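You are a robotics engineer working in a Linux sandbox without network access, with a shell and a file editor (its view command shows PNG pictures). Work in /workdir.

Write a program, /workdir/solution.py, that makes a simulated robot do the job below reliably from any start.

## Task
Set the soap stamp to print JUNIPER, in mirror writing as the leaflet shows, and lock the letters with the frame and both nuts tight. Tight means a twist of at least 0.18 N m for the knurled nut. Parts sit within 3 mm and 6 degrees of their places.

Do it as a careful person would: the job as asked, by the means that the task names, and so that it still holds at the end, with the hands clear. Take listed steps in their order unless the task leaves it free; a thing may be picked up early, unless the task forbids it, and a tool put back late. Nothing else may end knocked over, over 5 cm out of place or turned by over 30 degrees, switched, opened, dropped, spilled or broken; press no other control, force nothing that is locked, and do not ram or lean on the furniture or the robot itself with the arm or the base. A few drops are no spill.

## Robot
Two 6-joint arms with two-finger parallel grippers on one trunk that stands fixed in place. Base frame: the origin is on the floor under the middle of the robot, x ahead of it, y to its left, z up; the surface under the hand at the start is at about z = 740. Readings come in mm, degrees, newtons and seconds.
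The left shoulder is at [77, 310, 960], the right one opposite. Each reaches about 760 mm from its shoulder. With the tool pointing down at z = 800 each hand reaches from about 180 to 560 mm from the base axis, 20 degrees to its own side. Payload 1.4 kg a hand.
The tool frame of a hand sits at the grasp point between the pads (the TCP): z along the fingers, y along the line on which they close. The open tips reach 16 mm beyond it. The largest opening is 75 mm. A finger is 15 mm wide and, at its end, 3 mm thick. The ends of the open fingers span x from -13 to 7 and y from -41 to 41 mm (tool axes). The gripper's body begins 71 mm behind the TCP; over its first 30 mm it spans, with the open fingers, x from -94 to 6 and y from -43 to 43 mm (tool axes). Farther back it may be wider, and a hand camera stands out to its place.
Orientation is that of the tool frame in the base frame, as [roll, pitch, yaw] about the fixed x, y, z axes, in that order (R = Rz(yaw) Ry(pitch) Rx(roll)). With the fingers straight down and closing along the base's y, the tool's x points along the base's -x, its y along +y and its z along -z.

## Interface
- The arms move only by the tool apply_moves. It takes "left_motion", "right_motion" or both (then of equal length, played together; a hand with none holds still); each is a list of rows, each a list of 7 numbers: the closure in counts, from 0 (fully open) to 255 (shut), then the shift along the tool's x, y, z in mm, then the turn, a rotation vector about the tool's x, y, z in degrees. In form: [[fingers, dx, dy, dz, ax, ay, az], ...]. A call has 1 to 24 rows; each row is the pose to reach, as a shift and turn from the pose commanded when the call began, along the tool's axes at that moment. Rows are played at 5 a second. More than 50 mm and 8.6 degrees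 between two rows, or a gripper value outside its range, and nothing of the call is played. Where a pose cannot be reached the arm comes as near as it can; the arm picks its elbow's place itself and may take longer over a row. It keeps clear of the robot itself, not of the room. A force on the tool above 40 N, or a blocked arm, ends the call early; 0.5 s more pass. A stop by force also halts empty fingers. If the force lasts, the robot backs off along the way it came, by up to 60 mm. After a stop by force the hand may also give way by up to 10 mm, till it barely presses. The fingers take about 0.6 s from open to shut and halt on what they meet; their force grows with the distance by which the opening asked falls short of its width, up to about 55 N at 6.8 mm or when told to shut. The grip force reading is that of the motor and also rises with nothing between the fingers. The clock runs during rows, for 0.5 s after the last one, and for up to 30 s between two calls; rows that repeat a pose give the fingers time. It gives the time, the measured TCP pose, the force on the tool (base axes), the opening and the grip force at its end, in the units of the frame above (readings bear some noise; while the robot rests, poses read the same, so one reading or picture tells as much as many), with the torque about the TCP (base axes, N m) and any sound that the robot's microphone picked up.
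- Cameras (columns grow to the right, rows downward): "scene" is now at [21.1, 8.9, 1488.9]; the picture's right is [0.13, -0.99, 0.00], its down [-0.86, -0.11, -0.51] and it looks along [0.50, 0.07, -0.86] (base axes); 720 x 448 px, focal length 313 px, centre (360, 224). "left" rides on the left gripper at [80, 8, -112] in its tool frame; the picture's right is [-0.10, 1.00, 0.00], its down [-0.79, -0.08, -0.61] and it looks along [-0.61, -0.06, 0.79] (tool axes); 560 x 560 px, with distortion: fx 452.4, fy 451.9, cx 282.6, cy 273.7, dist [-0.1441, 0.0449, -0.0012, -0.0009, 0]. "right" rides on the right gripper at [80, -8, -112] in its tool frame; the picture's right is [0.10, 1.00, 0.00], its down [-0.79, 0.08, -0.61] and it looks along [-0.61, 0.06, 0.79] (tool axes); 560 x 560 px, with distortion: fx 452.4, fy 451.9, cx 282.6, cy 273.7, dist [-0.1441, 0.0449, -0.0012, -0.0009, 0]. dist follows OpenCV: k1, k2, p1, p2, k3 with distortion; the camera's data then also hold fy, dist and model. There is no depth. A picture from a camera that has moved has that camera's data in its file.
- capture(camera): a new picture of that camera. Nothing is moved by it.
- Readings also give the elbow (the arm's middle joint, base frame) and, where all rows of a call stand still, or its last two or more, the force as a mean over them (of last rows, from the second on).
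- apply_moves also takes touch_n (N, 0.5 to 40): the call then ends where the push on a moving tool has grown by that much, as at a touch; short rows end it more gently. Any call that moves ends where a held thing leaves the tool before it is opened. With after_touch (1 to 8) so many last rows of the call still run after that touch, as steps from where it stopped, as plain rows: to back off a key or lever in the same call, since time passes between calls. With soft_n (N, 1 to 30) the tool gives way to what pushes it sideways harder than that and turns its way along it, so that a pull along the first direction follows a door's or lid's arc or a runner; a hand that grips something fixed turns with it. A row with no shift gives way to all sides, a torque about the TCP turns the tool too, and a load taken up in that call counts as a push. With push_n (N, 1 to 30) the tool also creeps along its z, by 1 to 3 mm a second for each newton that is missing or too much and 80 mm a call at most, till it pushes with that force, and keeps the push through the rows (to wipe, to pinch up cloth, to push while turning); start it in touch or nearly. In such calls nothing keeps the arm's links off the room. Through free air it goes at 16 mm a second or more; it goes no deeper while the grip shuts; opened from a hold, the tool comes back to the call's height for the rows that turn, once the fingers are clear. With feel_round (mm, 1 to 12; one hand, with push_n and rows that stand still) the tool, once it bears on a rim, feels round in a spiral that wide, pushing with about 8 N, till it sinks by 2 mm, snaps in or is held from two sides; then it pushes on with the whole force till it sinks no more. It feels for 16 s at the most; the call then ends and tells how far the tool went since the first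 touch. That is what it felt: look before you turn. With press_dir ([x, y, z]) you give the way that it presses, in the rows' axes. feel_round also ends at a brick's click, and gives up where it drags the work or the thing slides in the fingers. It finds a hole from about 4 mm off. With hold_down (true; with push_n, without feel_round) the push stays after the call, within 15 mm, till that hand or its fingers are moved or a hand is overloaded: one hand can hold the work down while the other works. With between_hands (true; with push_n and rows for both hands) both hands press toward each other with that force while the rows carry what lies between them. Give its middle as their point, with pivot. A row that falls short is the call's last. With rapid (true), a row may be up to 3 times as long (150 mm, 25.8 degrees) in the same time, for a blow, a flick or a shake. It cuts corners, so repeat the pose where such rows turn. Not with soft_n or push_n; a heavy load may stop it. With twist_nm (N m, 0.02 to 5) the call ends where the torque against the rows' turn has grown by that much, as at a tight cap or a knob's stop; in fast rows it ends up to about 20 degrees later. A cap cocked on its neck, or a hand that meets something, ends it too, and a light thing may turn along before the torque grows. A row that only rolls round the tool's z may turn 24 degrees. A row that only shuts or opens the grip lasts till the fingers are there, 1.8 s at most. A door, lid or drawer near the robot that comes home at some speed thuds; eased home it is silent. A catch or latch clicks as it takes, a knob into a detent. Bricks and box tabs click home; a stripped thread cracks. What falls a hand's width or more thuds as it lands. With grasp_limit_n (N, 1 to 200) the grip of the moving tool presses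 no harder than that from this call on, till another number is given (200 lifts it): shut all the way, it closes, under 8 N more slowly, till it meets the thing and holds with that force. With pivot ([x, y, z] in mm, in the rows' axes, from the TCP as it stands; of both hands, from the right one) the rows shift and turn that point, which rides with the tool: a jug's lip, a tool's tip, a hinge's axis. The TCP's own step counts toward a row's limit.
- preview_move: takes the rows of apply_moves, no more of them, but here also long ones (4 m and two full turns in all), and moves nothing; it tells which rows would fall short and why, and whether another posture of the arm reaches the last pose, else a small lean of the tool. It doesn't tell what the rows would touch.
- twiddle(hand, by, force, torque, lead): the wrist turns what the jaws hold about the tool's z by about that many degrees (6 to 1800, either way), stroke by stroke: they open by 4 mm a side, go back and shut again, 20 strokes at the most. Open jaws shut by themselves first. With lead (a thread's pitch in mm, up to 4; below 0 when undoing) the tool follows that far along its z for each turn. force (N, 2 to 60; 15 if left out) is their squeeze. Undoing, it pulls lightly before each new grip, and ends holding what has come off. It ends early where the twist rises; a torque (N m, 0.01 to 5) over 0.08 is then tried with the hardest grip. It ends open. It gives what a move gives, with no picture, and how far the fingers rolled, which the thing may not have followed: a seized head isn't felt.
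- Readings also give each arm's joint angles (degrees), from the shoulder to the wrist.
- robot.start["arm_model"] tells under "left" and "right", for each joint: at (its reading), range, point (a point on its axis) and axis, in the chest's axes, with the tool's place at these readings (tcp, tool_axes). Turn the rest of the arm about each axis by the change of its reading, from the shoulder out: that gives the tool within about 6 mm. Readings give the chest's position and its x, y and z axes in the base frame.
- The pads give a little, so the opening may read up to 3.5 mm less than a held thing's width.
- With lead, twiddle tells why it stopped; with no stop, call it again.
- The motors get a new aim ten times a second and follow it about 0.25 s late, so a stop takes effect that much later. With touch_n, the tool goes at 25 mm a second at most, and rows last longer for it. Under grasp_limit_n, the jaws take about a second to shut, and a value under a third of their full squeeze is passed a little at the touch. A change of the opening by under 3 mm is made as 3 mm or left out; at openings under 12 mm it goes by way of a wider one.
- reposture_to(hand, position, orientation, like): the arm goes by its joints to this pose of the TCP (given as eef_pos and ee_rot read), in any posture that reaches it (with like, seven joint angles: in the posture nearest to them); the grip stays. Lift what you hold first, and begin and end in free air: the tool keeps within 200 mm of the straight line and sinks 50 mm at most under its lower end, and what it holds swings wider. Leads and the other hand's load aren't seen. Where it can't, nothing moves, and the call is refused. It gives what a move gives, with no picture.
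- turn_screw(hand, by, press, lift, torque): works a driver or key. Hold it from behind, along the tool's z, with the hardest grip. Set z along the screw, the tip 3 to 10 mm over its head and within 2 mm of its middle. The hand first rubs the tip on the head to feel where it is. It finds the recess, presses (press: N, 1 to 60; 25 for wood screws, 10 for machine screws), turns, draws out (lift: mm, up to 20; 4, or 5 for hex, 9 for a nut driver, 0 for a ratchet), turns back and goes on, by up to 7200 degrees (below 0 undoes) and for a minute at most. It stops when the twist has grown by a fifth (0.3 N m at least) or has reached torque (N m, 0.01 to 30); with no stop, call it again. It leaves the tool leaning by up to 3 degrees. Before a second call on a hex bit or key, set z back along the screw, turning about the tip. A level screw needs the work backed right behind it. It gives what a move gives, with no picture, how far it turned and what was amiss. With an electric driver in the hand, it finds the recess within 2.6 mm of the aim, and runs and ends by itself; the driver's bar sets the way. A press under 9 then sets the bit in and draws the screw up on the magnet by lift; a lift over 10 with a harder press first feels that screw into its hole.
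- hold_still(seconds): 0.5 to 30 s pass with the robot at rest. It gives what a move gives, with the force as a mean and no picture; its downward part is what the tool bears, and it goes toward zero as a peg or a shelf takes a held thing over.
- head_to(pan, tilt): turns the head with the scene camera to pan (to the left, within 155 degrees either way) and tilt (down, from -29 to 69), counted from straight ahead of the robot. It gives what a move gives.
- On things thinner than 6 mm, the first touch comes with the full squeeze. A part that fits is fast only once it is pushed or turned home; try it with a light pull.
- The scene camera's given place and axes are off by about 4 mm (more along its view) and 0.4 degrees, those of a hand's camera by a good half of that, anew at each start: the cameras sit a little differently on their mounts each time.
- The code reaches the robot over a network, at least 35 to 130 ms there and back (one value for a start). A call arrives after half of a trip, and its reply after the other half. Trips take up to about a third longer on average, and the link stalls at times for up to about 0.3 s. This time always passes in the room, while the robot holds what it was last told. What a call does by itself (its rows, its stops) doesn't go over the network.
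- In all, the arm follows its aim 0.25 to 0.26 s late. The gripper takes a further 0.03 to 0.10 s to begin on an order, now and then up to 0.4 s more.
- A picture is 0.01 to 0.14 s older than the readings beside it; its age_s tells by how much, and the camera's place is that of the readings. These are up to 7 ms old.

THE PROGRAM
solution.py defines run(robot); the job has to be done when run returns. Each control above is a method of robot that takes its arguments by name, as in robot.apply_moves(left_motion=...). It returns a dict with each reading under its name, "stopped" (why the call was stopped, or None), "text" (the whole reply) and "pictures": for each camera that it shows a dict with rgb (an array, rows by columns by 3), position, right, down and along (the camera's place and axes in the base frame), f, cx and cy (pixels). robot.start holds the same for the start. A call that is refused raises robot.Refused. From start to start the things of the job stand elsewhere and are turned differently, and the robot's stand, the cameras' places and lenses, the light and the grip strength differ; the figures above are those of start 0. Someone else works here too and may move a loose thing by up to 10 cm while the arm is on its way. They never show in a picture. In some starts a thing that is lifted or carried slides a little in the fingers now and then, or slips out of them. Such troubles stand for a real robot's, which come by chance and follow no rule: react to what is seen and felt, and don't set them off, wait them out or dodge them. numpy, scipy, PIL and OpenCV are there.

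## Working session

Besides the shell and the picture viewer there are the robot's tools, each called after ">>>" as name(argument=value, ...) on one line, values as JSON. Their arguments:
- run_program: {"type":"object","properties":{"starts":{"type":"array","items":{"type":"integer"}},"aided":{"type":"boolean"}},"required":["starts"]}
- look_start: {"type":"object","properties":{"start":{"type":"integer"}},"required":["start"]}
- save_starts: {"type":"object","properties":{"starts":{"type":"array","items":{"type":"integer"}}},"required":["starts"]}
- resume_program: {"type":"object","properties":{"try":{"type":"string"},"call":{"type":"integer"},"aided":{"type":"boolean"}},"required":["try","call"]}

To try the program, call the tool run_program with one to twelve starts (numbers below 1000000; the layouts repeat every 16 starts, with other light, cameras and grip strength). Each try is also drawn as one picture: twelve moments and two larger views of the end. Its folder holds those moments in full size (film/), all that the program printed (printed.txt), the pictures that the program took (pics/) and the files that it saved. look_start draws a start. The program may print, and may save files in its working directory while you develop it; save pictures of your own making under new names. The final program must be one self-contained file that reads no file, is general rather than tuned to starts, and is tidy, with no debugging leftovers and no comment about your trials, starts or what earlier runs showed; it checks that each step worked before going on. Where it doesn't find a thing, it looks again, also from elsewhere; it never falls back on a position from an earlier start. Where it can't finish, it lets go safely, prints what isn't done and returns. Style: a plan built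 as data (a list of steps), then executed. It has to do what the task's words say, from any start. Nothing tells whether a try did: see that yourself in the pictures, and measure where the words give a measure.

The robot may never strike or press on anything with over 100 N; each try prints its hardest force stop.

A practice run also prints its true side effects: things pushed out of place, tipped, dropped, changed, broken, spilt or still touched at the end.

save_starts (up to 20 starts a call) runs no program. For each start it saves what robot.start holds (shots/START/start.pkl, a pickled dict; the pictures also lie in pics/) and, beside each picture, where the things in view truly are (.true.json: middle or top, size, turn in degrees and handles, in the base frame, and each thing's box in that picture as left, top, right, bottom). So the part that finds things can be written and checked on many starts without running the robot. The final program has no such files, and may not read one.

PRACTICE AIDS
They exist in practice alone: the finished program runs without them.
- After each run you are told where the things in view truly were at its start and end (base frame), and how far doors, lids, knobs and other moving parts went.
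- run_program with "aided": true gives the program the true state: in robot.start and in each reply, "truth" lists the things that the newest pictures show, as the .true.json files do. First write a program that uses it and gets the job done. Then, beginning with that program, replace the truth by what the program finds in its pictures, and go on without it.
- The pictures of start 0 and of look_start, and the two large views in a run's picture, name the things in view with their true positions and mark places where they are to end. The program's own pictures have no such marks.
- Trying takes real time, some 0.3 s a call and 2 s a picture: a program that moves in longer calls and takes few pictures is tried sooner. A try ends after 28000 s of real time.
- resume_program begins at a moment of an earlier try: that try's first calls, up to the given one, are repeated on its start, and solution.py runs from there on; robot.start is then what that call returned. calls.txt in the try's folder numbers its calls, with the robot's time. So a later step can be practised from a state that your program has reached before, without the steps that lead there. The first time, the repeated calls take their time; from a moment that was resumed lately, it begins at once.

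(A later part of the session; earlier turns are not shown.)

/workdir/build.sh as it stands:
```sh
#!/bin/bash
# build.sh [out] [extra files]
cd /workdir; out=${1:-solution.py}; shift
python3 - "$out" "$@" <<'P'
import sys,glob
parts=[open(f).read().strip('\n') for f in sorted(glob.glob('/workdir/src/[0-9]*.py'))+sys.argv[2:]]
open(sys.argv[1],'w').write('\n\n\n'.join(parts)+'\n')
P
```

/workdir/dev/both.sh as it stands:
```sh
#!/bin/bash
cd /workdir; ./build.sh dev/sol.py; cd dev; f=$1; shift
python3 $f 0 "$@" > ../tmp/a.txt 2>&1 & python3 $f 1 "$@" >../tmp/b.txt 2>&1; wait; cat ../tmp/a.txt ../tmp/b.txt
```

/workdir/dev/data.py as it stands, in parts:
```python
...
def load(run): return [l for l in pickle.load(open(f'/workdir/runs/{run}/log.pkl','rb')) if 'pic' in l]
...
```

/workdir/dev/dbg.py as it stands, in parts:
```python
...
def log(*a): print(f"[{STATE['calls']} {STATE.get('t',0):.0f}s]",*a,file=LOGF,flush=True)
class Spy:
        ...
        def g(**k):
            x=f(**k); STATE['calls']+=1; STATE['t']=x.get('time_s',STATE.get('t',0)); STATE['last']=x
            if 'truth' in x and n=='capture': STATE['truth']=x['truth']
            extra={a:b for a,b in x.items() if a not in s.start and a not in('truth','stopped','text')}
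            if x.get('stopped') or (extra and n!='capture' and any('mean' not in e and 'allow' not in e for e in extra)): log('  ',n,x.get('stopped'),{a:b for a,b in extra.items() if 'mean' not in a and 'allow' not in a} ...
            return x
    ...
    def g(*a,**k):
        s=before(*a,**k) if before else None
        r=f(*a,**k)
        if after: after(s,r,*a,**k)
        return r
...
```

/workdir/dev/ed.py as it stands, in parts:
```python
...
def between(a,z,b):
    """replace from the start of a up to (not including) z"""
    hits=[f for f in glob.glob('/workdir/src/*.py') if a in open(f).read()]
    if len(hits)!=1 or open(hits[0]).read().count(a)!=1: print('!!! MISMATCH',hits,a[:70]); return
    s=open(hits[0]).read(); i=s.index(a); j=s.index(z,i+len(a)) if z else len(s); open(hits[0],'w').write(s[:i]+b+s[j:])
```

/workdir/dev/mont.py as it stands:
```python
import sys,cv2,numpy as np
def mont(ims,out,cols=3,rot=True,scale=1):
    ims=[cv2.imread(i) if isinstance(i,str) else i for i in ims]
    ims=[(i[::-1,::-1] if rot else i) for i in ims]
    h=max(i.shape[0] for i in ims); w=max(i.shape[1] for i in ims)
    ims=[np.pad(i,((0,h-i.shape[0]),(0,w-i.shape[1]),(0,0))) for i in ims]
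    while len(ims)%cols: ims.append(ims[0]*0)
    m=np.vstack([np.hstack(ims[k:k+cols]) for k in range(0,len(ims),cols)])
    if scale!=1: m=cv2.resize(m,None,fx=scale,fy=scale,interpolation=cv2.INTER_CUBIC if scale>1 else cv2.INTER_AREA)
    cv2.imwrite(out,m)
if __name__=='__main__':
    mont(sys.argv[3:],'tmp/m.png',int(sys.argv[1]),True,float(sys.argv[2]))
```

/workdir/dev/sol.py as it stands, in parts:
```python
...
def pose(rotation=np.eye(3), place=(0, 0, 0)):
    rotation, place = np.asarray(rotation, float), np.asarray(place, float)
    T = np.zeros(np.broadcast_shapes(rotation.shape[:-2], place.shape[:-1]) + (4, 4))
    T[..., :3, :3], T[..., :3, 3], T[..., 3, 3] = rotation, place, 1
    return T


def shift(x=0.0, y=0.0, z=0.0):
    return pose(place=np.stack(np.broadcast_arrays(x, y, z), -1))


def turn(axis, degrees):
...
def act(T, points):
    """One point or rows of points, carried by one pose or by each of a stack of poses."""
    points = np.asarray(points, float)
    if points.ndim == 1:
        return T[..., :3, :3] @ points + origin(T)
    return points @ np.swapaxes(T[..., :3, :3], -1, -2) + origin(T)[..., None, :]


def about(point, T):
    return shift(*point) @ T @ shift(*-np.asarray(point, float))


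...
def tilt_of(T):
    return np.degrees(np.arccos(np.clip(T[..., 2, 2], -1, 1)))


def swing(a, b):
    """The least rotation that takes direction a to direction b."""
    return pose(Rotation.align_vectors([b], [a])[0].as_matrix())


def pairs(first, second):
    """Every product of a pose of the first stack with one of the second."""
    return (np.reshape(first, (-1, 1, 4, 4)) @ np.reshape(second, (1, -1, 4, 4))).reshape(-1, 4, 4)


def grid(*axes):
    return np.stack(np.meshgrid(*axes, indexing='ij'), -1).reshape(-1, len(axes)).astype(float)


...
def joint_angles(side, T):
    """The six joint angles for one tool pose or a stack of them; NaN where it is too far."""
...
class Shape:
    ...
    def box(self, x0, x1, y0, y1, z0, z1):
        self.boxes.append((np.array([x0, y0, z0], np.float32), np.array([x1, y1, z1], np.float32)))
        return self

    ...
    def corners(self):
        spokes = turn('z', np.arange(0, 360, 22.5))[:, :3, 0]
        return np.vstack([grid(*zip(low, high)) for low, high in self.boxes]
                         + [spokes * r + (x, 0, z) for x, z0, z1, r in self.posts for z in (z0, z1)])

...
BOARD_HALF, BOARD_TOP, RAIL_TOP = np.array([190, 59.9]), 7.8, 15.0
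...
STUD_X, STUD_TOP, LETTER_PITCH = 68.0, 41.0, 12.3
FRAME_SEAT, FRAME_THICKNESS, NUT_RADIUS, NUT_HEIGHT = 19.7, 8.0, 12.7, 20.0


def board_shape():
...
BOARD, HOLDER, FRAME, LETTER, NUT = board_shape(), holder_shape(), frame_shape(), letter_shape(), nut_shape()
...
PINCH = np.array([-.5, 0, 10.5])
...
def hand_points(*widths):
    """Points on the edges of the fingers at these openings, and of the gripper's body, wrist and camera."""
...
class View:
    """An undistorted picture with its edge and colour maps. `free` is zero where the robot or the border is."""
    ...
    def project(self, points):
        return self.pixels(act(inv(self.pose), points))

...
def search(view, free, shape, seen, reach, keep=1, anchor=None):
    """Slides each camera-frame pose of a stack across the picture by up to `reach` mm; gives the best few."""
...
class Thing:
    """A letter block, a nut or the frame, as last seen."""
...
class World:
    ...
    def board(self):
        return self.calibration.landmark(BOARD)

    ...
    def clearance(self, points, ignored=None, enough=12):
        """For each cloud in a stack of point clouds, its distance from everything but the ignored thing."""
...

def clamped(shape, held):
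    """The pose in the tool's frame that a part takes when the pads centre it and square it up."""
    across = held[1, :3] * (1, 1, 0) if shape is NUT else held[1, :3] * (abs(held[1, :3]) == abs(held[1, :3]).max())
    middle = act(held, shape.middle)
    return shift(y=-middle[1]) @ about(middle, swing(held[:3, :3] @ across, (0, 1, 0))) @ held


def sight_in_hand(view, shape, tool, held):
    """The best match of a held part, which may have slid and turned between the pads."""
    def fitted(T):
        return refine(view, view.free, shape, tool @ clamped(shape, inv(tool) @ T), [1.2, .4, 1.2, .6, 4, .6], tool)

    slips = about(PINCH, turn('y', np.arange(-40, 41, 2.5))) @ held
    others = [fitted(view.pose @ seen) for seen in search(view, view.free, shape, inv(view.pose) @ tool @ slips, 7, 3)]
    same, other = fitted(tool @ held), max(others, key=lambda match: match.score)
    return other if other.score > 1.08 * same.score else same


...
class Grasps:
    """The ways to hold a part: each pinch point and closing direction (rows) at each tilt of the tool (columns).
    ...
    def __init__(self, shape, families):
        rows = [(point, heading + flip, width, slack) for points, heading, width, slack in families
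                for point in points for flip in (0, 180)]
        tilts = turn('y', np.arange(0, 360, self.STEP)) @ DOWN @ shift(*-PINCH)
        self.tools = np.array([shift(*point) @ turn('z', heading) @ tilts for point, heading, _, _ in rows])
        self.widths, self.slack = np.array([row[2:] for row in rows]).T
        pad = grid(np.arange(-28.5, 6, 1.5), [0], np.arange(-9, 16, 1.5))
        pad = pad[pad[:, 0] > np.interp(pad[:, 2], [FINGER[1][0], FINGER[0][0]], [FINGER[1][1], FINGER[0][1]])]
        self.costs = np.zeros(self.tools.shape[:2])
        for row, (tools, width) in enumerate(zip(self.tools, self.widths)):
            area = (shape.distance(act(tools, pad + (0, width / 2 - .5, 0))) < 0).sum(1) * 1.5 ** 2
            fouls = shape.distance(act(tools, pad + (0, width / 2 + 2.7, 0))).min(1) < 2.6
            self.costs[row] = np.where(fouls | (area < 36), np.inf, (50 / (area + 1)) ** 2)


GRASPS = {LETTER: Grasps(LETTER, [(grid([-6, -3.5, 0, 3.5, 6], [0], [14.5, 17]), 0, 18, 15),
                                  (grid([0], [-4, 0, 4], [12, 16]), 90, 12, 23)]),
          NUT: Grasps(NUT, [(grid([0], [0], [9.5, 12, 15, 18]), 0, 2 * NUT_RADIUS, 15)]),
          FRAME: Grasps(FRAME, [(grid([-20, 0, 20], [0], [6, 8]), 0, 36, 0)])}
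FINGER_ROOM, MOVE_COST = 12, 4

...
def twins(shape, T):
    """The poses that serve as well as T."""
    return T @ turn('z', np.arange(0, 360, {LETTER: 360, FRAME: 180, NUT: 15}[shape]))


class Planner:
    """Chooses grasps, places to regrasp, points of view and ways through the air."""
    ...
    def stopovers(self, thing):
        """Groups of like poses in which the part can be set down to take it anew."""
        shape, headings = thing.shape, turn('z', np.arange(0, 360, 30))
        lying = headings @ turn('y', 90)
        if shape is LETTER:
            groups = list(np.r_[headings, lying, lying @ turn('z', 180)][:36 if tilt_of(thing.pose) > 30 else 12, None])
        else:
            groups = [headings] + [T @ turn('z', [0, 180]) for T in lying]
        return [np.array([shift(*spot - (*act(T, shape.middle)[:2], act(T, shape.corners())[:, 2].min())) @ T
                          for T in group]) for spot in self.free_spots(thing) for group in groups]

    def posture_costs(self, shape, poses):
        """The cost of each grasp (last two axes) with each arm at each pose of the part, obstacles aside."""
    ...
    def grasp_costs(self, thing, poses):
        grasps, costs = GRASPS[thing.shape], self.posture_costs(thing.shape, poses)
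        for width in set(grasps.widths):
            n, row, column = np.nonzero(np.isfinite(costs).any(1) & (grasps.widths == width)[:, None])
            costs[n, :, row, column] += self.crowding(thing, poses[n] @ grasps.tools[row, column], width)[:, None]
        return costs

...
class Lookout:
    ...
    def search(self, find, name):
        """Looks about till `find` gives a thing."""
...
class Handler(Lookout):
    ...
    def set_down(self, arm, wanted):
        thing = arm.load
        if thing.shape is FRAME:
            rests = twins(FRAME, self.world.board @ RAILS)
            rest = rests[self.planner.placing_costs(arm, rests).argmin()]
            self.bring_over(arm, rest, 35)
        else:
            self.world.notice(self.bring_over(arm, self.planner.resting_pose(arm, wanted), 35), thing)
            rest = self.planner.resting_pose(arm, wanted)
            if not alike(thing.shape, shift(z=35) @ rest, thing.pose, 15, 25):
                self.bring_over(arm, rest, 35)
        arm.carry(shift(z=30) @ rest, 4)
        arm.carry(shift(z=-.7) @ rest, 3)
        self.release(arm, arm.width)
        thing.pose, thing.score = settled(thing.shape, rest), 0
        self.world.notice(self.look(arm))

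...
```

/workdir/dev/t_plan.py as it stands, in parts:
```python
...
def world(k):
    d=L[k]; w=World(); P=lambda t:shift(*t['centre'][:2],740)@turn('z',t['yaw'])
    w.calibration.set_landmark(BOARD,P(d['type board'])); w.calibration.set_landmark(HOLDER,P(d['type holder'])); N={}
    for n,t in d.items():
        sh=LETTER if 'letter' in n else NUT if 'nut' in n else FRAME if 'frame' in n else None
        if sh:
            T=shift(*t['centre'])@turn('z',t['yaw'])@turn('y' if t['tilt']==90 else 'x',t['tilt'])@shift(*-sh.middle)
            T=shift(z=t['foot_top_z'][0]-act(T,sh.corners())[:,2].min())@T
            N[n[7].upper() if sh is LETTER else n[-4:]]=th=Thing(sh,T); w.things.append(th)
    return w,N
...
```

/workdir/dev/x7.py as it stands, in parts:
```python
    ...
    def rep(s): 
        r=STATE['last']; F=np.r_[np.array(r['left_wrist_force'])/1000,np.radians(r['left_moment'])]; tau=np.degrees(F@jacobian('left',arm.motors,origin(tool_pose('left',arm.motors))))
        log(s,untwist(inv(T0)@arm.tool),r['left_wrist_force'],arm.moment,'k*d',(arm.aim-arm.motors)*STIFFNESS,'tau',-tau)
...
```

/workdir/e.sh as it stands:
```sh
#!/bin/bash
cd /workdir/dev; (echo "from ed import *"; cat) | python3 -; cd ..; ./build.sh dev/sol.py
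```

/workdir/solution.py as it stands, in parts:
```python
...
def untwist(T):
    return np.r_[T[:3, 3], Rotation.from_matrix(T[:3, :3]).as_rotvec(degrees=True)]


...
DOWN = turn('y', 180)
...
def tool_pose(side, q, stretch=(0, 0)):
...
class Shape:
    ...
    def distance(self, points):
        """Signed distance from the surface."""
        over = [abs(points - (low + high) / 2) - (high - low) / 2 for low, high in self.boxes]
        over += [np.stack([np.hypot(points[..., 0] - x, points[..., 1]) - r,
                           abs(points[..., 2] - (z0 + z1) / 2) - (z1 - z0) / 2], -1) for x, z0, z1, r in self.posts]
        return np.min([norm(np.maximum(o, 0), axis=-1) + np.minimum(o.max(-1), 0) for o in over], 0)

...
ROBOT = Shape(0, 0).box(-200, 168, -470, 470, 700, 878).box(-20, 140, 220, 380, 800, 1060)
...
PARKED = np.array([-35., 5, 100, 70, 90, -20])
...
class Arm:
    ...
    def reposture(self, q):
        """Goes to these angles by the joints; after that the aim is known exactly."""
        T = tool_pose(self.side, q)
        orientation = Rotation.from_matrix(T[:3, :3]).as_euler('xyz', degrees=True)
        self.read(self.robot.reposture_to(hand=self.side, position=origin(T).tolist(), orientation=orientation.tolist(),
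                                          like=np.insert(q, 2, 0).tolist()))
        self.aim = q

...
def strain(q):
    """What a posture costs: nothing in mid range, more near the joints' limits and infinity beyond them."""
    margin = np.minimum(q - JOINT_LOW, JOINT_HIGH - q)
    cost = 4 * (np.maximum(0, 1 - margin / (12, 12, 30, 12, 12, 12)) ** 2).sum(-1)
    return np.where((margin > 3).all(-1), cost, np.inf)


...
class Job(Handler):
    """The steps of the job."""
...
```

View /workdir/tmp/m.png

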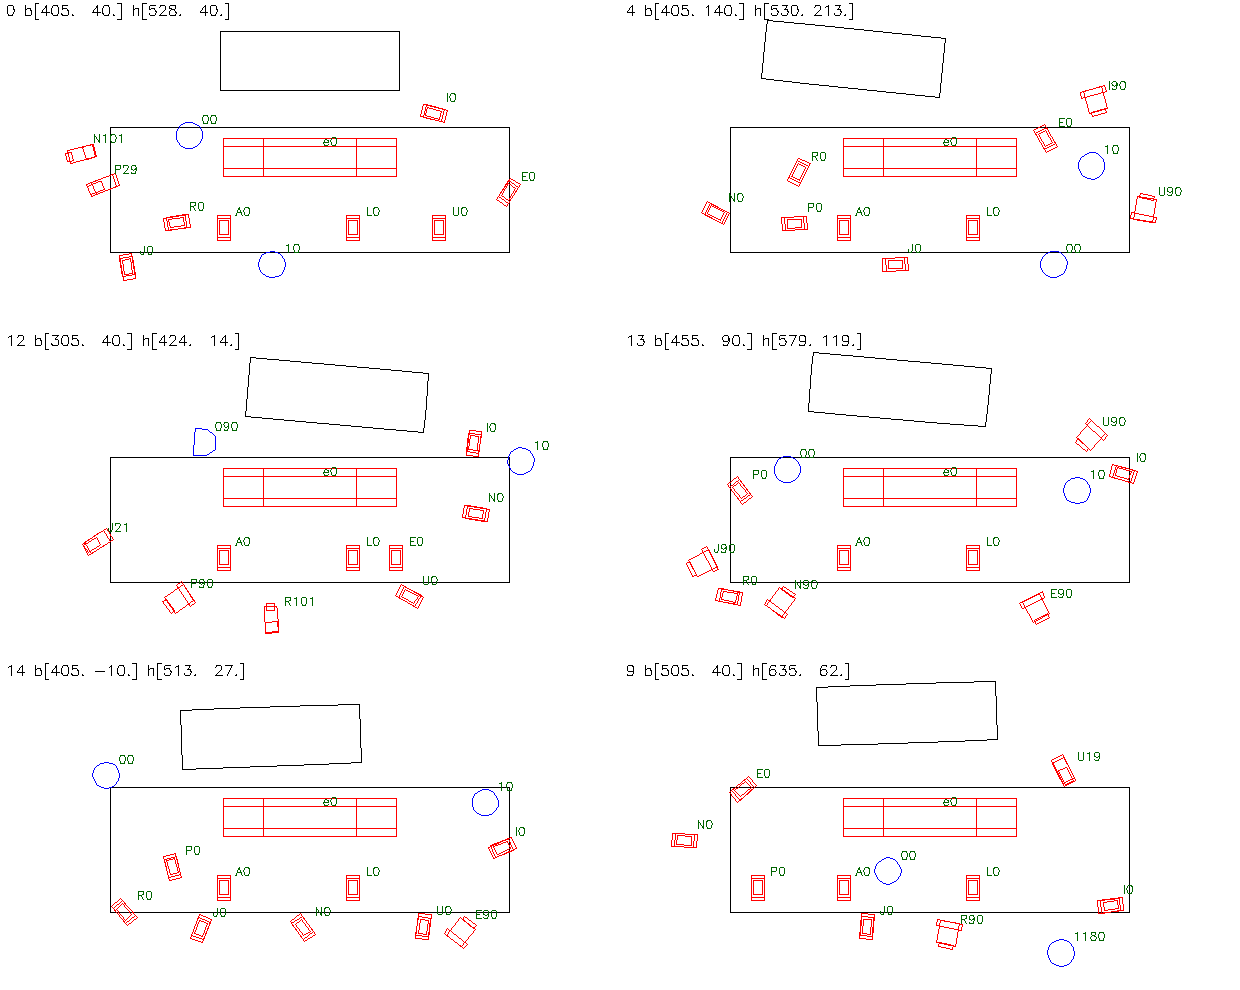

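```bash
cd /workdir && cp -r src src_ctx4 && ./e.sh <<'E'
rep("""        rows = [(point, heading + flip, width, slack) for points, heading, width, slack in families
""","""        rows = [(point, facing @ turn('z', flip), width, slack) for points, facing, width, slack in families
""")
rep("shift(*point) @ turn('z', heading) @ tilts for point, heading, _, _ in rows","shift(*point) @ facing @ tilts for point, facing, _, _ in rows")
between("GRASPS = {LETTER:","FINGER_ROOM, MOVE_COST","""GRASPS = {LETTER: Grasps(LETTER, [(grid([-6, -3.5, 0, 3.5, 6], [0], [14.5, 17]), np.eye(4), 18, 15),
                                  (grid([0], [-4, 0, 4], [12, 16]), turn('z', 90), 12, 23),
                                  (grid([-2.5, 2.5], [-6.5, 0, 6.5], [12.3]), turn('x', 90), 24.6, 15)]),
          NUT: Grasps(NUT, [(grid([0], [0], [9.5, 12, 15, 18]), np.eye(4), 2 * NUT_RADIUS, 15),
                            (grid([0], [0], [NUT_HEIGHT / 2]), turn('x', 90), NUT_HEIGHT, 15)]),
          FRAME: Grasps(FRAME, [(grid([-20, 0, 20], [0], [6, 8]), np.eye(4), 36, 0)])}
""")
rep("""            groups = list(np.r_[headings, lying, lying @ turn('z', 180)][:36 if tilt_of(thing.pose) > 30 else 12, None])
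""","""            ways = np.r_[headings, lying, lying @ turn('z', 180), pairs(headings, turn('x', [-101, 101]))]
            groups = ways[tilt_of(ways) < (95 if 30 < tilt_of(thing.pose) < 95 else tilt_of(thing.pose) + 10), None]
""")
between("def clamped(shape, held):","def sight_in_hand",'''def squared(shape, T, direction):
    """The pose T, turned about the part's middle till its nearest face lies square to the direction."""
    normal = direction @ T[:3, :3]
    face = normal * ((1, 1, 0) if shape is NUT and abs(normal[2]) < .7 else abs(normal) == abs(normal).max())
    return about(act(T, shape.middle), swing(T[:3, :3] @ face, direction)) @ T


def clamped(shape, held):
    """The pose in the tool's frame that a part takes when the pads centre it and square it up."""
    return shift(y=-act(held, shape.middle)[1]) @ squared(shape, held, (0, 1, 0))


''')
rep("settled(thing.shape, rest)","squared(thing.shape, rest, (0, 0, 1))")
rep("FRAME_SEAT, FRAME_THICKNESS, NUT_RADIUS, NUT_HEIGHT = 19.7, 8.0, 12.7, 20.0\n","FRAME_SEAT, FRAME_THICKNESS, NUT_RADIUS, NUT_HEIGHT = 19.7, 8.0, 12.7, 20.0\nRAILS = shift(0, 31, RAIL_TOP)\n")
E
sed -i "s/T=shift(z=t\['foot_top_z'\]\[0\]-/T=shift(z=max(740,t['foot_top_z'][0])-/" dev/t_plan.py
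dev/both.sh t_plan.py | grep '!!!\|^0\|^4\|^12\|^13\|^14'
cat > dev/t_edge.py <<'E'
from t_plan import *
w,N=world(2); p=Planner(w); a=int(sys.argv[1])
for sh,att in [[(LETTER,turn('y',90)),(LETTER,turn('x',101))],[(NUT,turn('y',90)),(NUT,turn('y',180)),(LETTER,turn('y',180))]][a]:
    out=[]
    for h in range(0,360,15):
        T=turn('z',h)@att; c=act(T,sh.corners()); th=Thing(sh,w.board@shift(0,-60.5-c[:,1].max(),-c[:,2].min())@T); w.things=[th]
        C=p.grasp_costs(th,twins(sh,th.pose)); r=np.unravel_index(C.argmin(),C.shape)[2]; out.append('%.1f/%d'%(C.min(),GRASPS[sh].widths[r]))
    print(' '.join(out))
E
dev/both.sh t_edge.py
```

```text
0 J:l14>14 U:l22>22 N:l4>4,l41>60,l22>22 I:r30>30 P:l29>0 E:r7>7,l22>22 R:l14>14 rame:l29>29 nut0:l30>30 nut1:l0>0 11
4 J:l0>0 U:r0>0,l37>52,l0>0 N:l0>0 I:l45>45,l0>0 P:l0>0 E:l7>7 R:l0>0 rame:l0>0 nut0:l0>0 nut1:l0>0 10
12 J:l16>37,l0>0 U:r37>37,l0>0 N:l7>7 I:r0>0,l0>0 P:!!!no grasp E:r7>7,l0>0 R:l18>18,l41>60,l0>0 rame:l0>0 nut0:l0>0,l45>44 nut1:r0>0 19
14 J:l14>14 U:r14>14 N:l22>22 I:r22>22 P:l22>22 E:!!!no grasp R:l22>22 rame:l14>14 nut0:l30>30 nut1:r37>37 5
9 J:!!!no grasp U:!!!no grasp N:!!!no grasp I:!!!no grasp P:!!!no grasp E:!!!no grasp R:!!!no grasp rame:!!!no grasp nut0:r45>45 nut1:r37>52,l45>45 4
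13 J:l45>44,l14>14 U:!!!no grasp N:!!!no grasp I:r22>22,l0>0 P:l22>22 E:l37>52,l0>0 R:l0>0 rame:l29>29 nut0:l30>30 nut1:l22>22 5
0.9/24 1.1/24 inf/18 inf/18 inf/18 2.8/18 1.0/18 2.8/18 inf/18 inf/18 1.9/24 1.1/24 4.8/24 2.5/24 1.1/24 1.0/18 0.7/18 0.7/18 0.8/18 0.8/18 0.7/18 1.0/18 1.0/24 0.9/24
0.2/12 0.2/12 0.2/12 0.5/24 0.5/24 0.5/24 1.1/24 2.7/24 inf/18 1.9/12 0.6/12 0.4/12 0.2/12 0.4/12 0.6/12 1.9/12 inf/18 2.1/24 2.9/24 1.8/24 0.6/24 0.5/24 0.2/12 0.2/12
0.3/20 0.5/20 1.3/20 2.8/25 2.8/25 1.5/25 0.8/25 1.5/25 2.8/25 2.8/25 1.4/20 0.4/20 0.2/20 1.2/20 2.8/25 2.8/25 1.2/25 0.6/25 0.5/25 0.6/25 1.2/25 2.8/25 2.8/25 1.3/20
1.5/25 1.5/25 1.5/25 1.5/25 1.5/25 1.5/25 1.5/25 1.5/25 1.5/25 1.5/25 1.5/25 1.5/25 1.5/25 1.5/25 1.5/25 1.5/25 1.5/25 1.5/25 1.5/25 1.5/25 1.5/25 1.5/25 1.5/25 1.5/25
0.2/12 0.2/12 0.4/12 1.1/12 inf/18 inf/18 inf/18 inf/18 inf/18 1.2/12 0.4/12 0.2/12 0.2/12 0.2/12 0.4/12 1.1/12 inf/18 inf/18 inf/18 inf/18 inf/18 1.2/12 0.4/12 0.2/12
```

```bash
cd /workdir && ./e.sh <<'E'
between("GRASPS = {LETTER:","          NUT: Grasps","""GRASPS = {LETTER: Grasps(LETTER, [(grid([-7.5, -5.5, -3.5, 0, 3.5, 5.5, 7.5], [0], [14.5, 17]), np.eye(4), 18, 15),
                                  (grid([0], [-5, 0, 5], [9, 16]), turn('z', 90), 12, 23)]),
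""")
rep("""                  (BOARD, self.board), (HOLDER, self.holder)]""","""                  (BOARD, self.board @ shift(z=-GRAZE)), (HOLDER, self.holder)]""")
rep("HEADINGS = turn('z', np.arange(0, 360, 12))\n","GRAZE = 2.0  # the board counts as that much lower, since a fingertip may graze it\nHEADINGS = turn('z', np.arange(0, 360, 12))\n")
E
dev/both.sh t_plan.py; dev/both.sh t_edge.py
```

```text
0 J:r30>30 U:l22>22 N:l4>4,l41>60,l14>14 I:r30>30 P:l29>0 E:r7>7,l14>14 R:l14>14 rame:l29>29 nut0:l30>30 nut1:l0>0 13
2 J:l14>14 U:r7>7,l14>14 N:l14>14 I:l0>0,l45>44 P:l14>14 E:l14>14 R:l14>14 rame:l7>7 nut0:l22>22 nut1:l0>0 8
4 J:l0>0 U:r0>0,l45>44,l0>0 N:l0>0 I:l45>45,l0>0 P:l0>0 E:l7>7 R:l0>0 rame:l0>0 nut0:l0>0 nut1:l0>0 12
6 J:l7>7 U:l14>14 N:l0>0 I:l14>14 P:l26>0 E:l0>0 R:l14>14 rame:l0>0 nut0:l7>7 nut1:l0>0 7
8 J:l14>14,l30>59,l0>0 U:r7>7 N:l0>0,r14>14 I:r7>7,r14>14 P:r14>14 E:l22>22 R:l14>14 rame:l0>0 nut0:l7>7 nut1:l14>14 18
10 J:l7>7 U:r7>7,l0>0 N:r30>30 I:l14>14 P:l0>0,r45>45 E:l14>14 R:r14>14 rame:r0>0 nut0:l0>0 nut1:r14>14 12
12 J:l16>37,l0>0 U:l37>37,l0>0 N:l7>7 I:r7>7,l0>0 P:!!!no grasp E:r7>7,l0>0 R:l18>18,l41>60,l0>0 rame:l0>0 nut0:l0>0,l45>44 nut1:r0>0 22
14 J:l14>14 U:r14>14 N:l14>14 I:r22>22 P:l14>14 E:l22>22,l45>44 R:l22>22 rame:l14>14 nut0:l30>30 nut1:r37>37 7
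1 J:r45>45 U:r0>0,l45>45 N:l7>7,l45>44 I:r7>7,l37>37 P:l6>30,l14>14 E:l30>30 R:l45>44 rame:l37>37 nut0:l15>45 nut1:l22>22 6
3 J:l0>0 U:l0>0 N:l14>14 I:l0>0 P:l14>14 E:l41>59,l14>14 R:l0>0 rame:l22>22 nut0:l45>127,l45>44 nut1:l7>7 8
5 J:l0>0 U:l0>0 N:r30>30 I:l45>44,l0>0 P:l22>22,l0>0 E:l14>14,r45>44,l0>0 R:l14>14 rame:l0>0 nut0:l0>0 nut1:r0>0 15
7 J:l45>44,r22>22 U:r21>0 N:l30>30 I:r7>7,r14>14 P:l7>7,l37>52,r14>14 E:l30>30 R:l30>30 rame:r22>22 nut0:r14>14 nut1:r30>30 12
9 J:!!!no grasp U:!!!no grasp N:!!!no grasp I:!!!no grasp P:!!!no grasp E:!!!no grasp R:!!!no grasp rame:!!!no grasp nut0:r45>45 nut1:r37>52,l45>45 4
11 J:l7>7 U:l0>0 N:l7>7 I:l14>14 P:l7>7 E:l0>0 R:l0>0 rame:l0>0 nut0:l0>0 nut1:l0>0 8
13 J:l45>44,l14>14 U:l37>52,l30>30 N:l14>14,l37>52,l0>0 I:r22>22,l0>0 P:l30>30 E:l37>52,l0>0 R:l0>0 rame:l29>29 nut0:l30>30 nut1:l22>22 10
15 J:l0>0 U:l45>44,l0>0 N:l7>7 I:l0>0 P:l0>0 E:l14>14 R:l0>0,l30>59,l0>0 rame:l0>0 nut0:l45>59,l45>44 nut1:l7>7 20
2.8/18 2.8/18 2.8/18 2.7/18 2.0/18 1.5/18 0.7/18 1.5/18 2.0/18 2.7/18 2.8/18 2.8/18 2.8/18 2.8/18 1.7/18 0.9/18 0.7/18 0.6/18 0.8/18 0.8/18 0.7/18 0.9/18 1.7/18 2.8/18
0.2/12 0.2/12 0.2/12 0.3/12 0.4/12 0.5/12 0.5/12 0.5/12 0.4/12 0.3/12 0.3/12 0.2/12 0.2/12 0.2/12 0.3/12 0.3/12 0.4/12 0.5/12 0.5/12 0.5/12 0.4/12 0.3/12 0.2/12 0.2/12
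0.3/20 0.4/20 0.6/20 1.2/20 1.4/25 0.9/25 0.6/25 0.9/25 1.5/25 1.2/20 0.6/20 0.3/20 0.2/20 0.6/20 1.4/20 2.1/25 0.8/25 0.6/25 0.5/25 0.6/25 0.8/25 2.1/25 1.6/20 0.5/20
1.5/25 1.5/25 1.5/25 1.5/25 1.5/25 1.5/25 1.5/25 1.5/25 1.5/25 1.5/25 1.5/25 1.5/25 1.5/25 1.5/25 1.5/25 1.5/25 1.5/25 1.5/25 1.5/25 1.5/25 1.5/25 1.5/25 1.5/25 1.5/25
0.1/12 0.1/12 0.2/12 0.3/12 0.4/12 0.4/12 0.4/12 0.4/12 0.4/12 0.3/12 0.2/12 0.1/12 0.1/12 0.1/12 0.2/12 0.3/12 0.4/12 0.4/12 0.4/12 0.4/12 0.4/12 0.3/12 0.2/12 0.1/12
```

```bash
cd /workdir/dev && cat > t_p.py <<'E'
from t_plan import *
w,N=world(12); p=Planner(w); th=N['P']; G=GRASPS[LETTER]; print(th.centre,act(th.pose,LETTER.corners())[:,2].min())
C=p.posture_costs(LETTER,th.pose[None])[0].min(0)
r,c=np.nonzero(np.isfinite(C)); T=th.pose@G.tools[r,c]; P=act(T,hand_points(18,30)); g=w.clearance(P,th)
for k in np.argsort(-g)[:6]: print(C[r[k],c[k]],g[k],act(G.tools[r[k],c[k]],PINCH),tilt_of(T[k]),P[k][w.clearance(P[k][:,None],th).argmin()])
for rr in range(len(G.tools)):
  for cc in range(48):
    T=th.pose@G.tools[rr,cc]
    if tilt_of(T)>179 and act(T,PINCH)[2]>753: print(G.costs[rr,cc],joint_angles('left',T),joint_angles('right',T),w.clearance(act(T[None],hand_points(18,30)),th))
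E
python3 t_p.py
```

```text
[229. 166. 746.] 740.0
0.999058 -0.03553390593265249 [-5.5  0.  17. ] 135.0 [320.8  42.4 755. ]
1.8294306 -0.45638811121693834 [-7.5  0.  14.5] 142.49999999999997 [167.5 166.6 869.7]
0.91281146 -1.8903292020945628 [-5.5  0.  17. ] 142.49999999999997 [166.1 168.6 867.7]
2.032797 -1.8903292020945628 [-7.5  0.  17. ] 142.49999999999997 [166.1 168.6 869.7]
1.5855641 -8.989774819133117 [-7.5  0.  14.5] 149.99999999999994 [159.  178.8 864.3]
0.8401394 -10.423715910010742 [-5.5  0.  17. ] 149.99999999999994 [157.6 180.8 862.3]
1.3061224489795917 [ 34.1   5.7 158.   16.3  90.  159.1] [ 74.1  73.3  37.6  69.1  90.  -50.9] [-37.]
inf [ 41.1  19.5 138.4  22.1  90.  -13.9] [ 65.9  57.   70.   53.   90.  120.9] [-10.]
1.8261504747991233 [ 33.8   5.3 158.5  16.2  90.  158.8] [ 74.4  74.2  35.8  70.   90.  -50.6] [-38.5]
inf [ 40.9  19.1 139.   21.8  90.  -14.1] [ 66.2  57.3  69.4  53.3  90.  121.2] [-10.]
```

```bash
cd /workdir && ls runs/010_start28 | grep -v '^[sv]0' ; ls runs/010_start28/film runs/010_start28/pics | head -50 | tr '\n' ' '; python3 -c "
import cv2; print(cv2.imread('runs/010_start28/film.png').shape)"
```

```text
calls.txt
film
film.png
log.pkl
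pics
printed.txt
solution.py
runs/010_start28/film: 00_0s.png 01_5s.png 02_12s.png 03_18s.png 04_24s.png 05_36s.png 06_41s.png 07_54s.png 08_60s.png 09_65s.png 10_77s.png 11_78s.png  runs/010_start28/pics: 000_left.json 000_left.png 000_right.json 000_right.png 000_scene.json 000_scene.png 004_scene.json 004_scene.png 006_left.json 006_left.png 008_left.json 008_left.png 011_left.json 011_left.png 013_left.json 013_left.png 015_left.json 015_left.png 018_left.json 018_left.png 020_left.json 020_left.png 022_left.json 022_left.png 025_left.json 025_left.png 027_left.json 027_left.png 030_left.json 030_left.png 032_left.json 032_left.png 036_left.json 036_left.png 038_left.json (1000, 1280, 3)
```

View /workdir/runs/010_start28/film.png

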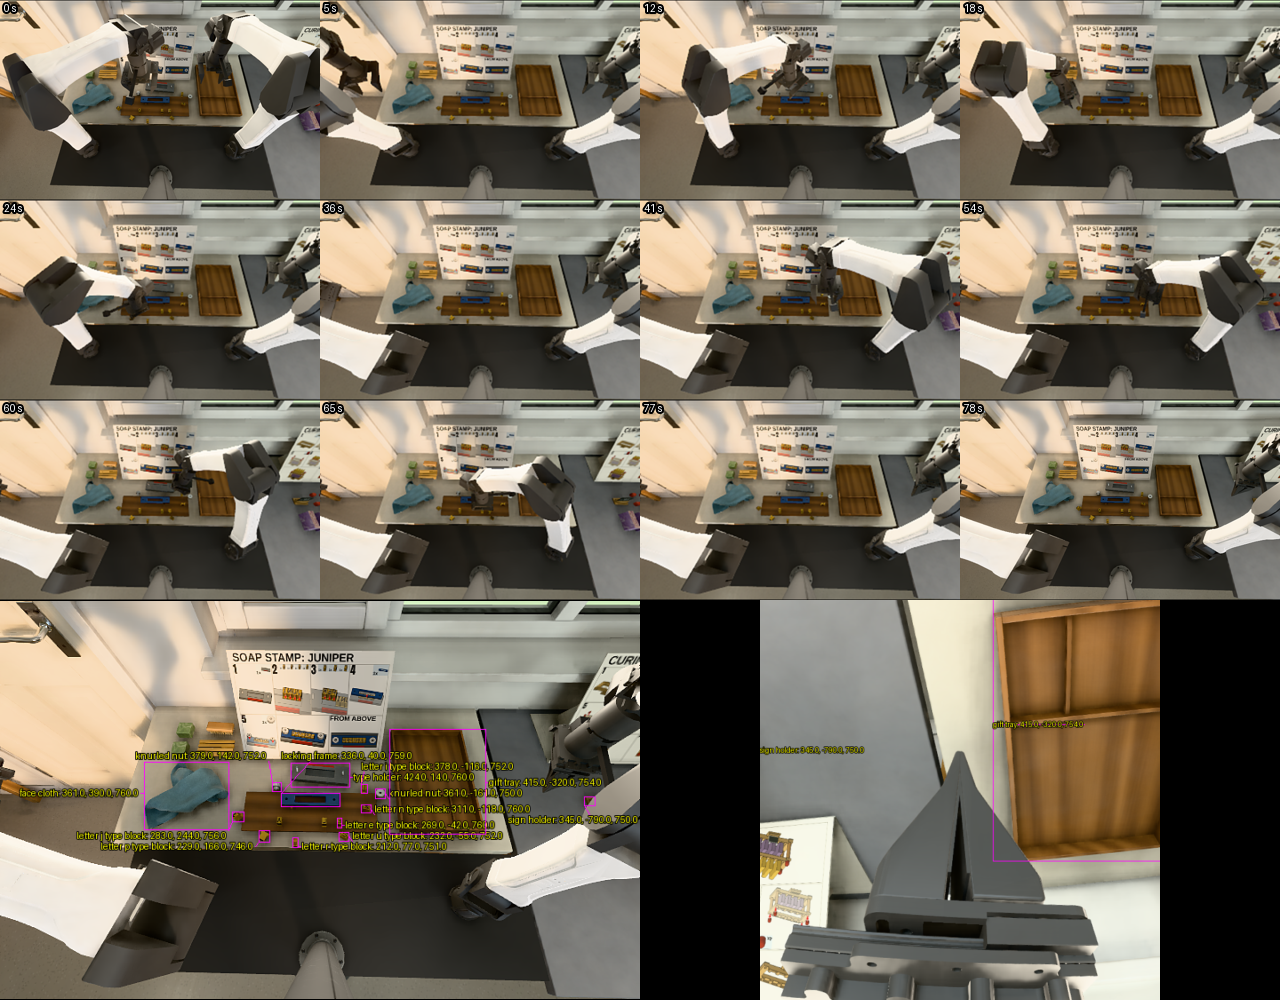

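```bash
cd /workdir/dev && cat > t_p.py <<'E'
from sol import *
import pickle
from mont import mont
ims=[]
for k in (12,0):
  s=pickle.load(open(f'../shots/{k}/start.pkl','rb'))
  for c in ('scene','left','right'):
    v=View(s['pictures'][c]); im=v.rgb[:,:,::-1].copy(); im=(255*(im/255.)**.6).astype(np.uint8)
    for x,z,col in [(168,878,(0,255,0)),(168,840,(0,255,255)),(168,740,(0,0,255))]:
        for p in v.project(grid([x],np.arange(-470,471,10),[z])): cv2.circle(im,tuple(p.clip(-9e3,9e3).astype(int)),1,col,-1)
    ims.append(im[:480,80:680] if c=='scene' else im[:480])
mont(ims,'../tmp/m.png',3,False,.7)
E
python3 t_p.py
```

```text
(no output)
```

View /workdir/tmp/m.png

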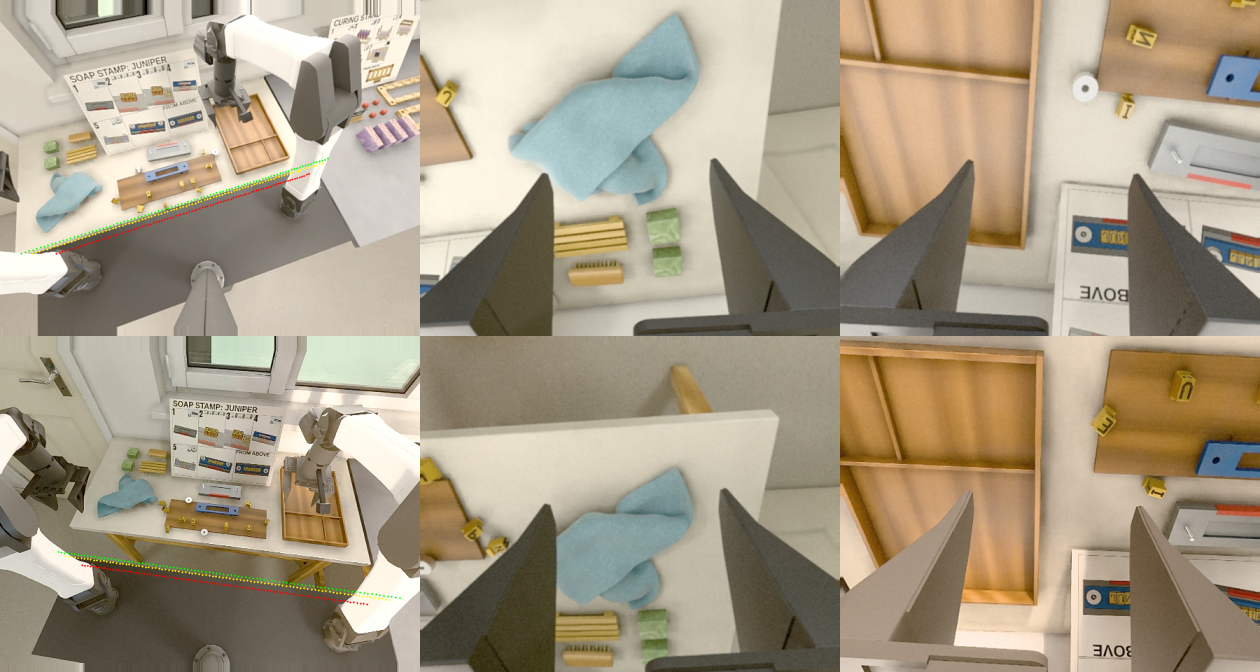

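```bash
cd /workdir && cat > dev/x8.py <<'E'
def run(robot):
    robot=Spy(robot); job=Job(robot); arm=job.arms['left']; job.arms['right'].reposture(PARKED); rng=np.random.default_rng(1)
    q0=np.array([25.,20,90,70,90,0]); arm.reposture(q0); n=0
    while n<90:
        T=shift(rng.uniform(190,270),rng.uniform(-50,330),rng.uniform(750,800))@turn('z',rng.uniform(0,360))@turn('y',rng.uniform(-40,40))@DOWN@shift(*-PINCH)
        q=joint_angles('left',T); P=act(T,hand_points(18,30)); d=ROBOT.distance(P)
        if np.isinf(strain(q)) or not -30<d.min()<12: continue
        n+=1; rows=[[0]+untwist(inv(tool_pose('left',q0))@tool_pose('left',a)).tolist() for a in np.linspace(q0,q,9)[1:]]
        r=robot.r.preview_move(left_motion=rows); log('%.0f'%d.min(),P[d.argmin()],hand_points(18,30)[d.argmin()],r['text'][-230:].replace('\n',' '))
E
./build.sh solution.py dev/dbg.py dev/x8.py
```

```text
(no output)
```

>>> run_program(starts=[12], aided=true)

```text
start 12: the program ran to its end; ended at 8 s after 92 calls; force stops 0; side effects: none; picture: runs/020_start12/film.png
truly, at the start (base frame, mm): type holder middle [424.0, 14.0, 760.0], turned 85.0 degrees; letter j type block middle [283.0, 244.0, 756.0], turned -147.0 degrees; letter u type block middle [232.0, -55.0, 752.0], turned -30.0 degrees; letter n type block middle [311.0, -118.0, 760.0], turned 171.0 degrees; letter i type block middle [378.0, -116.0, 752.0], turned -97.0 degrees; letter p type block middle [229.0, 166.0, 746.0], turned 125.0 degrees; letter e type block middle [269.0, -42.0, 760.0], turned -90.0 degrees; letter r type block middle [212.0, 77.0, 751.0], turned 93.0 degrees; locking frame middle [336.0, 40.0, 759.0], turned -90.0 degrees; knurled nut middle [379.0,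 142.0, 752.0], turned 87.0 degrees; knurled nut middle [361.0, -161.0, 750.0], turned 52.0 degrees; face cloth middle [361.0, 390.0, 760.0], its own corners [[448.0, 425.0, 772.0], [372.0, 350.0, 742.0], [436.0, 347.0, 747.0], [245.0, 487.0, 750.0]], 28% lying open; gift tray middle [415.0, -320.0, 754.0], turned -90.0 degrees; letter l type block middle [269.0, -1.0, 760.0], turned -90.0 degrees; type board middle [305.0, 40.0, 747.0], turned -90.0 degrees; guest soap middle [506.0, 455.0, 752.0], turned -87.0 degrees
truly, at the end (base frame, mm): type holder middle [424.0, 14.0, 760.0], turned 85.0 degrees; letter j type block middle [283.0, 244.0, 756.0], turned -147.0 degrees; letter u type block middle [232.0, -55.0, 752.0], turned -30.0 degrees; letter n type block middle [311.0, -118.0, 760.0], turned 171.0 degrees; letter i type block middle [378.0, -116.0, 752.0], turned -97.0 degrees; letter p type block middle [229.0, 166.0, 746.0], turned 125.0 degrees; letter e type block middle [269.0, -42.0, 760.0], turned -90.0 degrees; letter r type block middle [212.0, 77.0, 751.0], turned 93.0 degrees; locking frame middle [336.0, 40.0, 759.0], turned -90.0 degrees; knurled nut middle [379.0, 142.0, 752.0], turned 87.0 degrees; knurled nut middle [361.0, -161.0, 750.0], turned 52.0 degrees; letter a type block middle [269.0, 122.0, 760.0], turned -90.0 degrees; type board middle [305.0, 40.0, 747.0], turned -90.0 degrees; letter l type block middle [269.0, -1.0, 760.0], turned -90.0 degrees; leaflet middle [578.0, 40.0, 873.0], turned -90.0 degrees; face cloth middle [361.0, 390.0, 760.0], its own corners [[448.0, 425.0, 772.0], [372.0, 350.0, 742.0], [436.0, 347.0, 747.0], [245.0, 487.0, 750.0]], 28% lying open
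```

```bash
cd /workdir && sort -k3 -n runs/020_start12/log.txt | awk 'NR%9==0' | cut -c7-330
```

```text
 -23 [144.5 -13.7 849.2] [ 64.6   0.  -84.6] every row is in reach
 -21 [147.4 150.5 854.1] [ 64.6   0.  -84.6] ld fall short: row 8 (row 8: the arm would meet the robot's body; short by 21.0 mm and 2.0 degrees; no clear posture reaches the last pose from here; it does with the tool turned by [-21.0, 21.0, -3.0] degrees about the base axes)
 -18 [147.7 166.3 860.2] [ 56.3   0.  -70.1] left hand would fall short: row 8 (row 8: the arm would meet the robot's body; short by 22.0 mm and 2.0 degrees; no clear posture reaches the last pose from here)
 -13 [155.  -66.3 865.5] [-74.2 -50.  -56. ] would fall short: row 8 (row 8: the arm would meet the robot's body; short by 13.0 mm and 4.0 degrees; no clear posture reaches the last pose from here; it does with the tool turned by [9.0, 12.0, 0.0] degrees about the base axes)
 -7 [160.1 170.1 871.1] [ 72.8   0.  -99.2] every row is in reach
 -4 [164.4 252.9 824.3] [ 10.   50.  -61.1] ould fall short: row 8 (row 8: the arm would meet the robot's body; short by 9.0 mm and 4.0 degrees; no clear posture reaches the last pose from here; it does with the tool turned by [-4.0, 13.0, -6.0] degrees about the base axes)
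 1 [ 168.7 -132.4  819.5] [-98.  -50.  -74.9] would fall short: row 8 (row 8: the arm would meet the robot's body; short by 5.0 mm and 1.0 degrees; no clear posture reaches the last pose from here; it does with the tool turned by [-14.0, 6.0, 0.0] degrees about the base axes)
 4 [165.2  26.9 881.8] [  88.  -28. -104.] every row is in reach
 9 [176.6 -13.9 857.9] [ 109.   28. -134.] every row is in reach
 12 [179.7 179.6 753.5] [ 6. 18. 16.] every row is in reach
```

```bash
cd /workdir && sort -k3 -n runs/020_start12/log.txt | python3 -c "
import sys,re
for l in sys.stdin:
    a=re.findall(r'\[([^\]]*)\]',l); d=l.split()[2]; P=[round(float(x)) for x in a[1].split()]; H=[round(float(x)) for x in a[2].split()]
    m=re.search(r'short by ([\d.]+)',l)
    if int(d)>-14 or not m: print(d,P[0],P[2],H,m.group(1) if m else 'ok',end=' | ')
"
```

```text
-27 142 846 [65, 0, -85] ok | -23 144 849 [65, 0, -85] ok | -23 145 850 [65, 0, -85] ok | -23 145 854 [65, 0, -85] ok | -22 122 856 [109, -22, -104] ok | -21 127 857 [109, -22, -104] ok | -21 147 855 [48, 0, -56] ok | -20 148 854 [65, 0, -85] ok | -20 148 858 [65, 0, -85] ok | -18 117 920 [109, 28, -134] ok | -18 129 860 [109, -22, -104] ok | -18 150 859 [65, 0, -85] ok | -17 150 855 [48, 0, -56] ok | -16 123 929 [103, 28, -140] ok | -16 152 861 [52, 0, -63] ok | -13 155 818 [-98, -50, -75] 22.0 | -13 155 866 [-74, -50, -56] 13.0 | -11 129 923 [109, -13, -140] ok | -11 157 763 [-98, -50, -75] 17.0 | -10 157 868 [69, 0, -92] ok | -10 158 866 [69, 0, -92] 5.0 | -9 144 869 [109, -22, -104] ok | -9 156 869 [109, -22, -104] 12.0 | -9 159 869 [80, 28, -104] ok | -8 160 866 [-75, -41, -50] 13.0 | -7 160 871 [73, 0, -99] ok | -7 160 863 [10, -50, -61] 18.0 | -7 161 860 [-98, -50, -61] 10.0 | -7 162 864 [-92, -50, -56] 11.0 | -7 162 835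 [10, -50, -61] 20.0 | -6 134 939 [109, 22, -140] ok | -6 162 865 [-98, -50, -75] 7.0 | -5 158 873 [109, 28, -110] ok | -4 133 874 [109, -22, -104] 4.0 | -4 164 824 [10, 50, -61] 9.0 | -3 161 875 [88, -28, -104] ok | -2 166 872 [60, 0, -77] ok | -2 166 875 [73, 0, -99] ok | -2 166 846 [10, -50, -61] 12.0 | -2 166 852 [10, -50, -61] 11.0 | -1 142 877 [109, -22, -104] ok | -1 167 875 [-82, -42, -53] ok | 0 168 874 [-98, -50, -68] ok | 1 169 820 [-98, -50, -75] 5.0 | 1 168 868 [10, -50, -61] 8.0 | 1 169 817 [10, -50, -75] 8.0 | 1 169 851 [10, 50, -75] 4.0 | 2 142 897 [109, 28, -110] ok | 2 167 880 [-74, -50, -56] ok | 3 168 881 [96, -28, -104] ok | 3 170 880 [69, 0, -92] ok | 3 171 856 [10, -50, -61] 7.0 | 4 165 882 [88, -28, -104] ok | 4 167 882 [103, -28, -104] ok | 4 172 880 [-98, -50, -61] ok | 4 172 850 [10, 50, -61] ok | 5 168 883 [96, 28, -104] ok | 6 174 872 [-98, -50, -61] 5.0 | 6 174 878 [-92, -50, -56] ok | 9 149 928 [109, -28, -110] ok | 9 167 888 [109, -4, -104] ok | 9 177 858 [109, 28, -134] ok | 9 177 859 [-98, -50, -61] ok | 9 177 866 [-98, -50, -61] ok | 10 148 888 [109, -22, -104] ok | 10 175 884 [-83, -50, -56] ok | 10 178 867 [-98, -50, -61] ok | 10 178 878 [60, 0, -77] ok | 11 179 876 [10, -50, -68] ok | 11 179 856 [-98, -44, -56] ok | 12 180 754 [6, 18, 16] ok | 
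```

```bash
cd /workdir && ./e.sh <<'E'
rep("box(-200, 168, -470, 470, 700, 878)","box(-200, 175, -470, 470, 700, 875)")
E
cd dev; cat > t_p.py <<'E'
from t_plan import *
w,N=world(12); p=Planner(w)
X=[-7.5,-5.5,-3.5,3.5,5.5,7.5]
for nm,fam in [('top',(grid(X,[0],[14.5,17,20]),np.eye(4),18,15)),('flange',(grid(X,[0],[0,3,6]),np.eye(4),24,15)),('ends',(grid(X,[-6,0,6],[12.3]),turn('x',90),24.6,15))]:
  th=N['P']; G=GRASPS[LETTER]=Grasps(LETTER,[fam]); print(nm)
  CC=p.posture_costs(LETTER,th.pose[None])[0]; C=CC.min(0)
  r,c=np.nonzero(np.isfinite(C)); T=th.pose@G.tools[r,c]; H=hand_points(fam[2],fam[2]+12); P=act(T,H); g=w.clearance(P,th)
  for k in np.argsort(-g)[:5]: j=w.clearance(P[k][:,None],th).argmin(); print('%.1f %.1f'%(C[r[k],c[k]],g[k]),CC[:,r[k],c[k]].argmin(),act(G.tools[r[k],c[k]],PINCH),round(tilt_of(T[k])),P[k][j],H[j],ROBOT.distance(P[k]).min().round())
E
python3 t_p.py
```

```text
top
2.5 1.6 0 [-7.5 -0.  20. ] 172 [168.7 203.3 876.6] [  72.7  -28.  -104. ] 2.0
1.0 -0.0 1 [-5.5  0.  17. ] 135 [320.8  42.4 755. ] [ 109.    -4.3 -104. ] -0.0
1.6 -1.7 1 [-5.5  0.  20. ] 135 [173.3 158.4 871.1] [-98.   50.  -61.1] -2.0
0.9 -1.7 1 [-3.5  0.  20. ] 135 [173.3 158.4 869.1] [-98.   50.  -61.1] -2.0
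1.8 -6.3 1 [-7.5  0.  14.5] 142 [168.7 164.9 861.7] [-91.5  50.  -56. ] -6.0
flange
2.1 -0.4 0 [-5.5 -0.   3. ] 172 [247.9 162.5 745.4] [-5.5 13.5 16. ] 1.0
2.2 -0.4 0 [-5.5 -0.   6. ] 172 [246.2 164.9 745.4] [-5.5 13.5 16. ] 1.0
1.7 -0.9 0 [-5.5  0.   6. ] 165 [247.  166.5 744.9] [-5.5 15.  16. ] 10.0
1.4 -1.3 0 [-5.5  0.   6. ] 158 [246.5 167.2 744.5] [-5.5 15.  16. ] 21.0
1.9 -2.3 0 [-5.5  0.   3. ] 158 [271.8 125.7 767.2] [-38.9  12.  -22.4] 22.0
ends
5.9 -24.5 0 [-7.5  0.  12.3] 158 [150.5 175.9 849.8] [-91.5 -53.3 -56. ] -24.0
5.2 -24.8 0 [-5.5  0.  12.3] 158 [149.3 167.2 850.2] [-98.  -46.9 -56. ] -25.0
5.6 -25.2 0 [-7.5  6.  12.3] 158 [145.6 172.4 849.8] [-91.5 -53.3 -56. ] -25.0
4.9 -25.7 0 [-3.5  0.  12.3] 158 [149.3 167.2 848.2] [-98.  -46.9 -56. ] -26.0
4.7 -27.2 0 [-5.5  6.  12.3] 158 [145.6 172.4 847.8] [-91.5 -53.3 -56. ] -27.0
```

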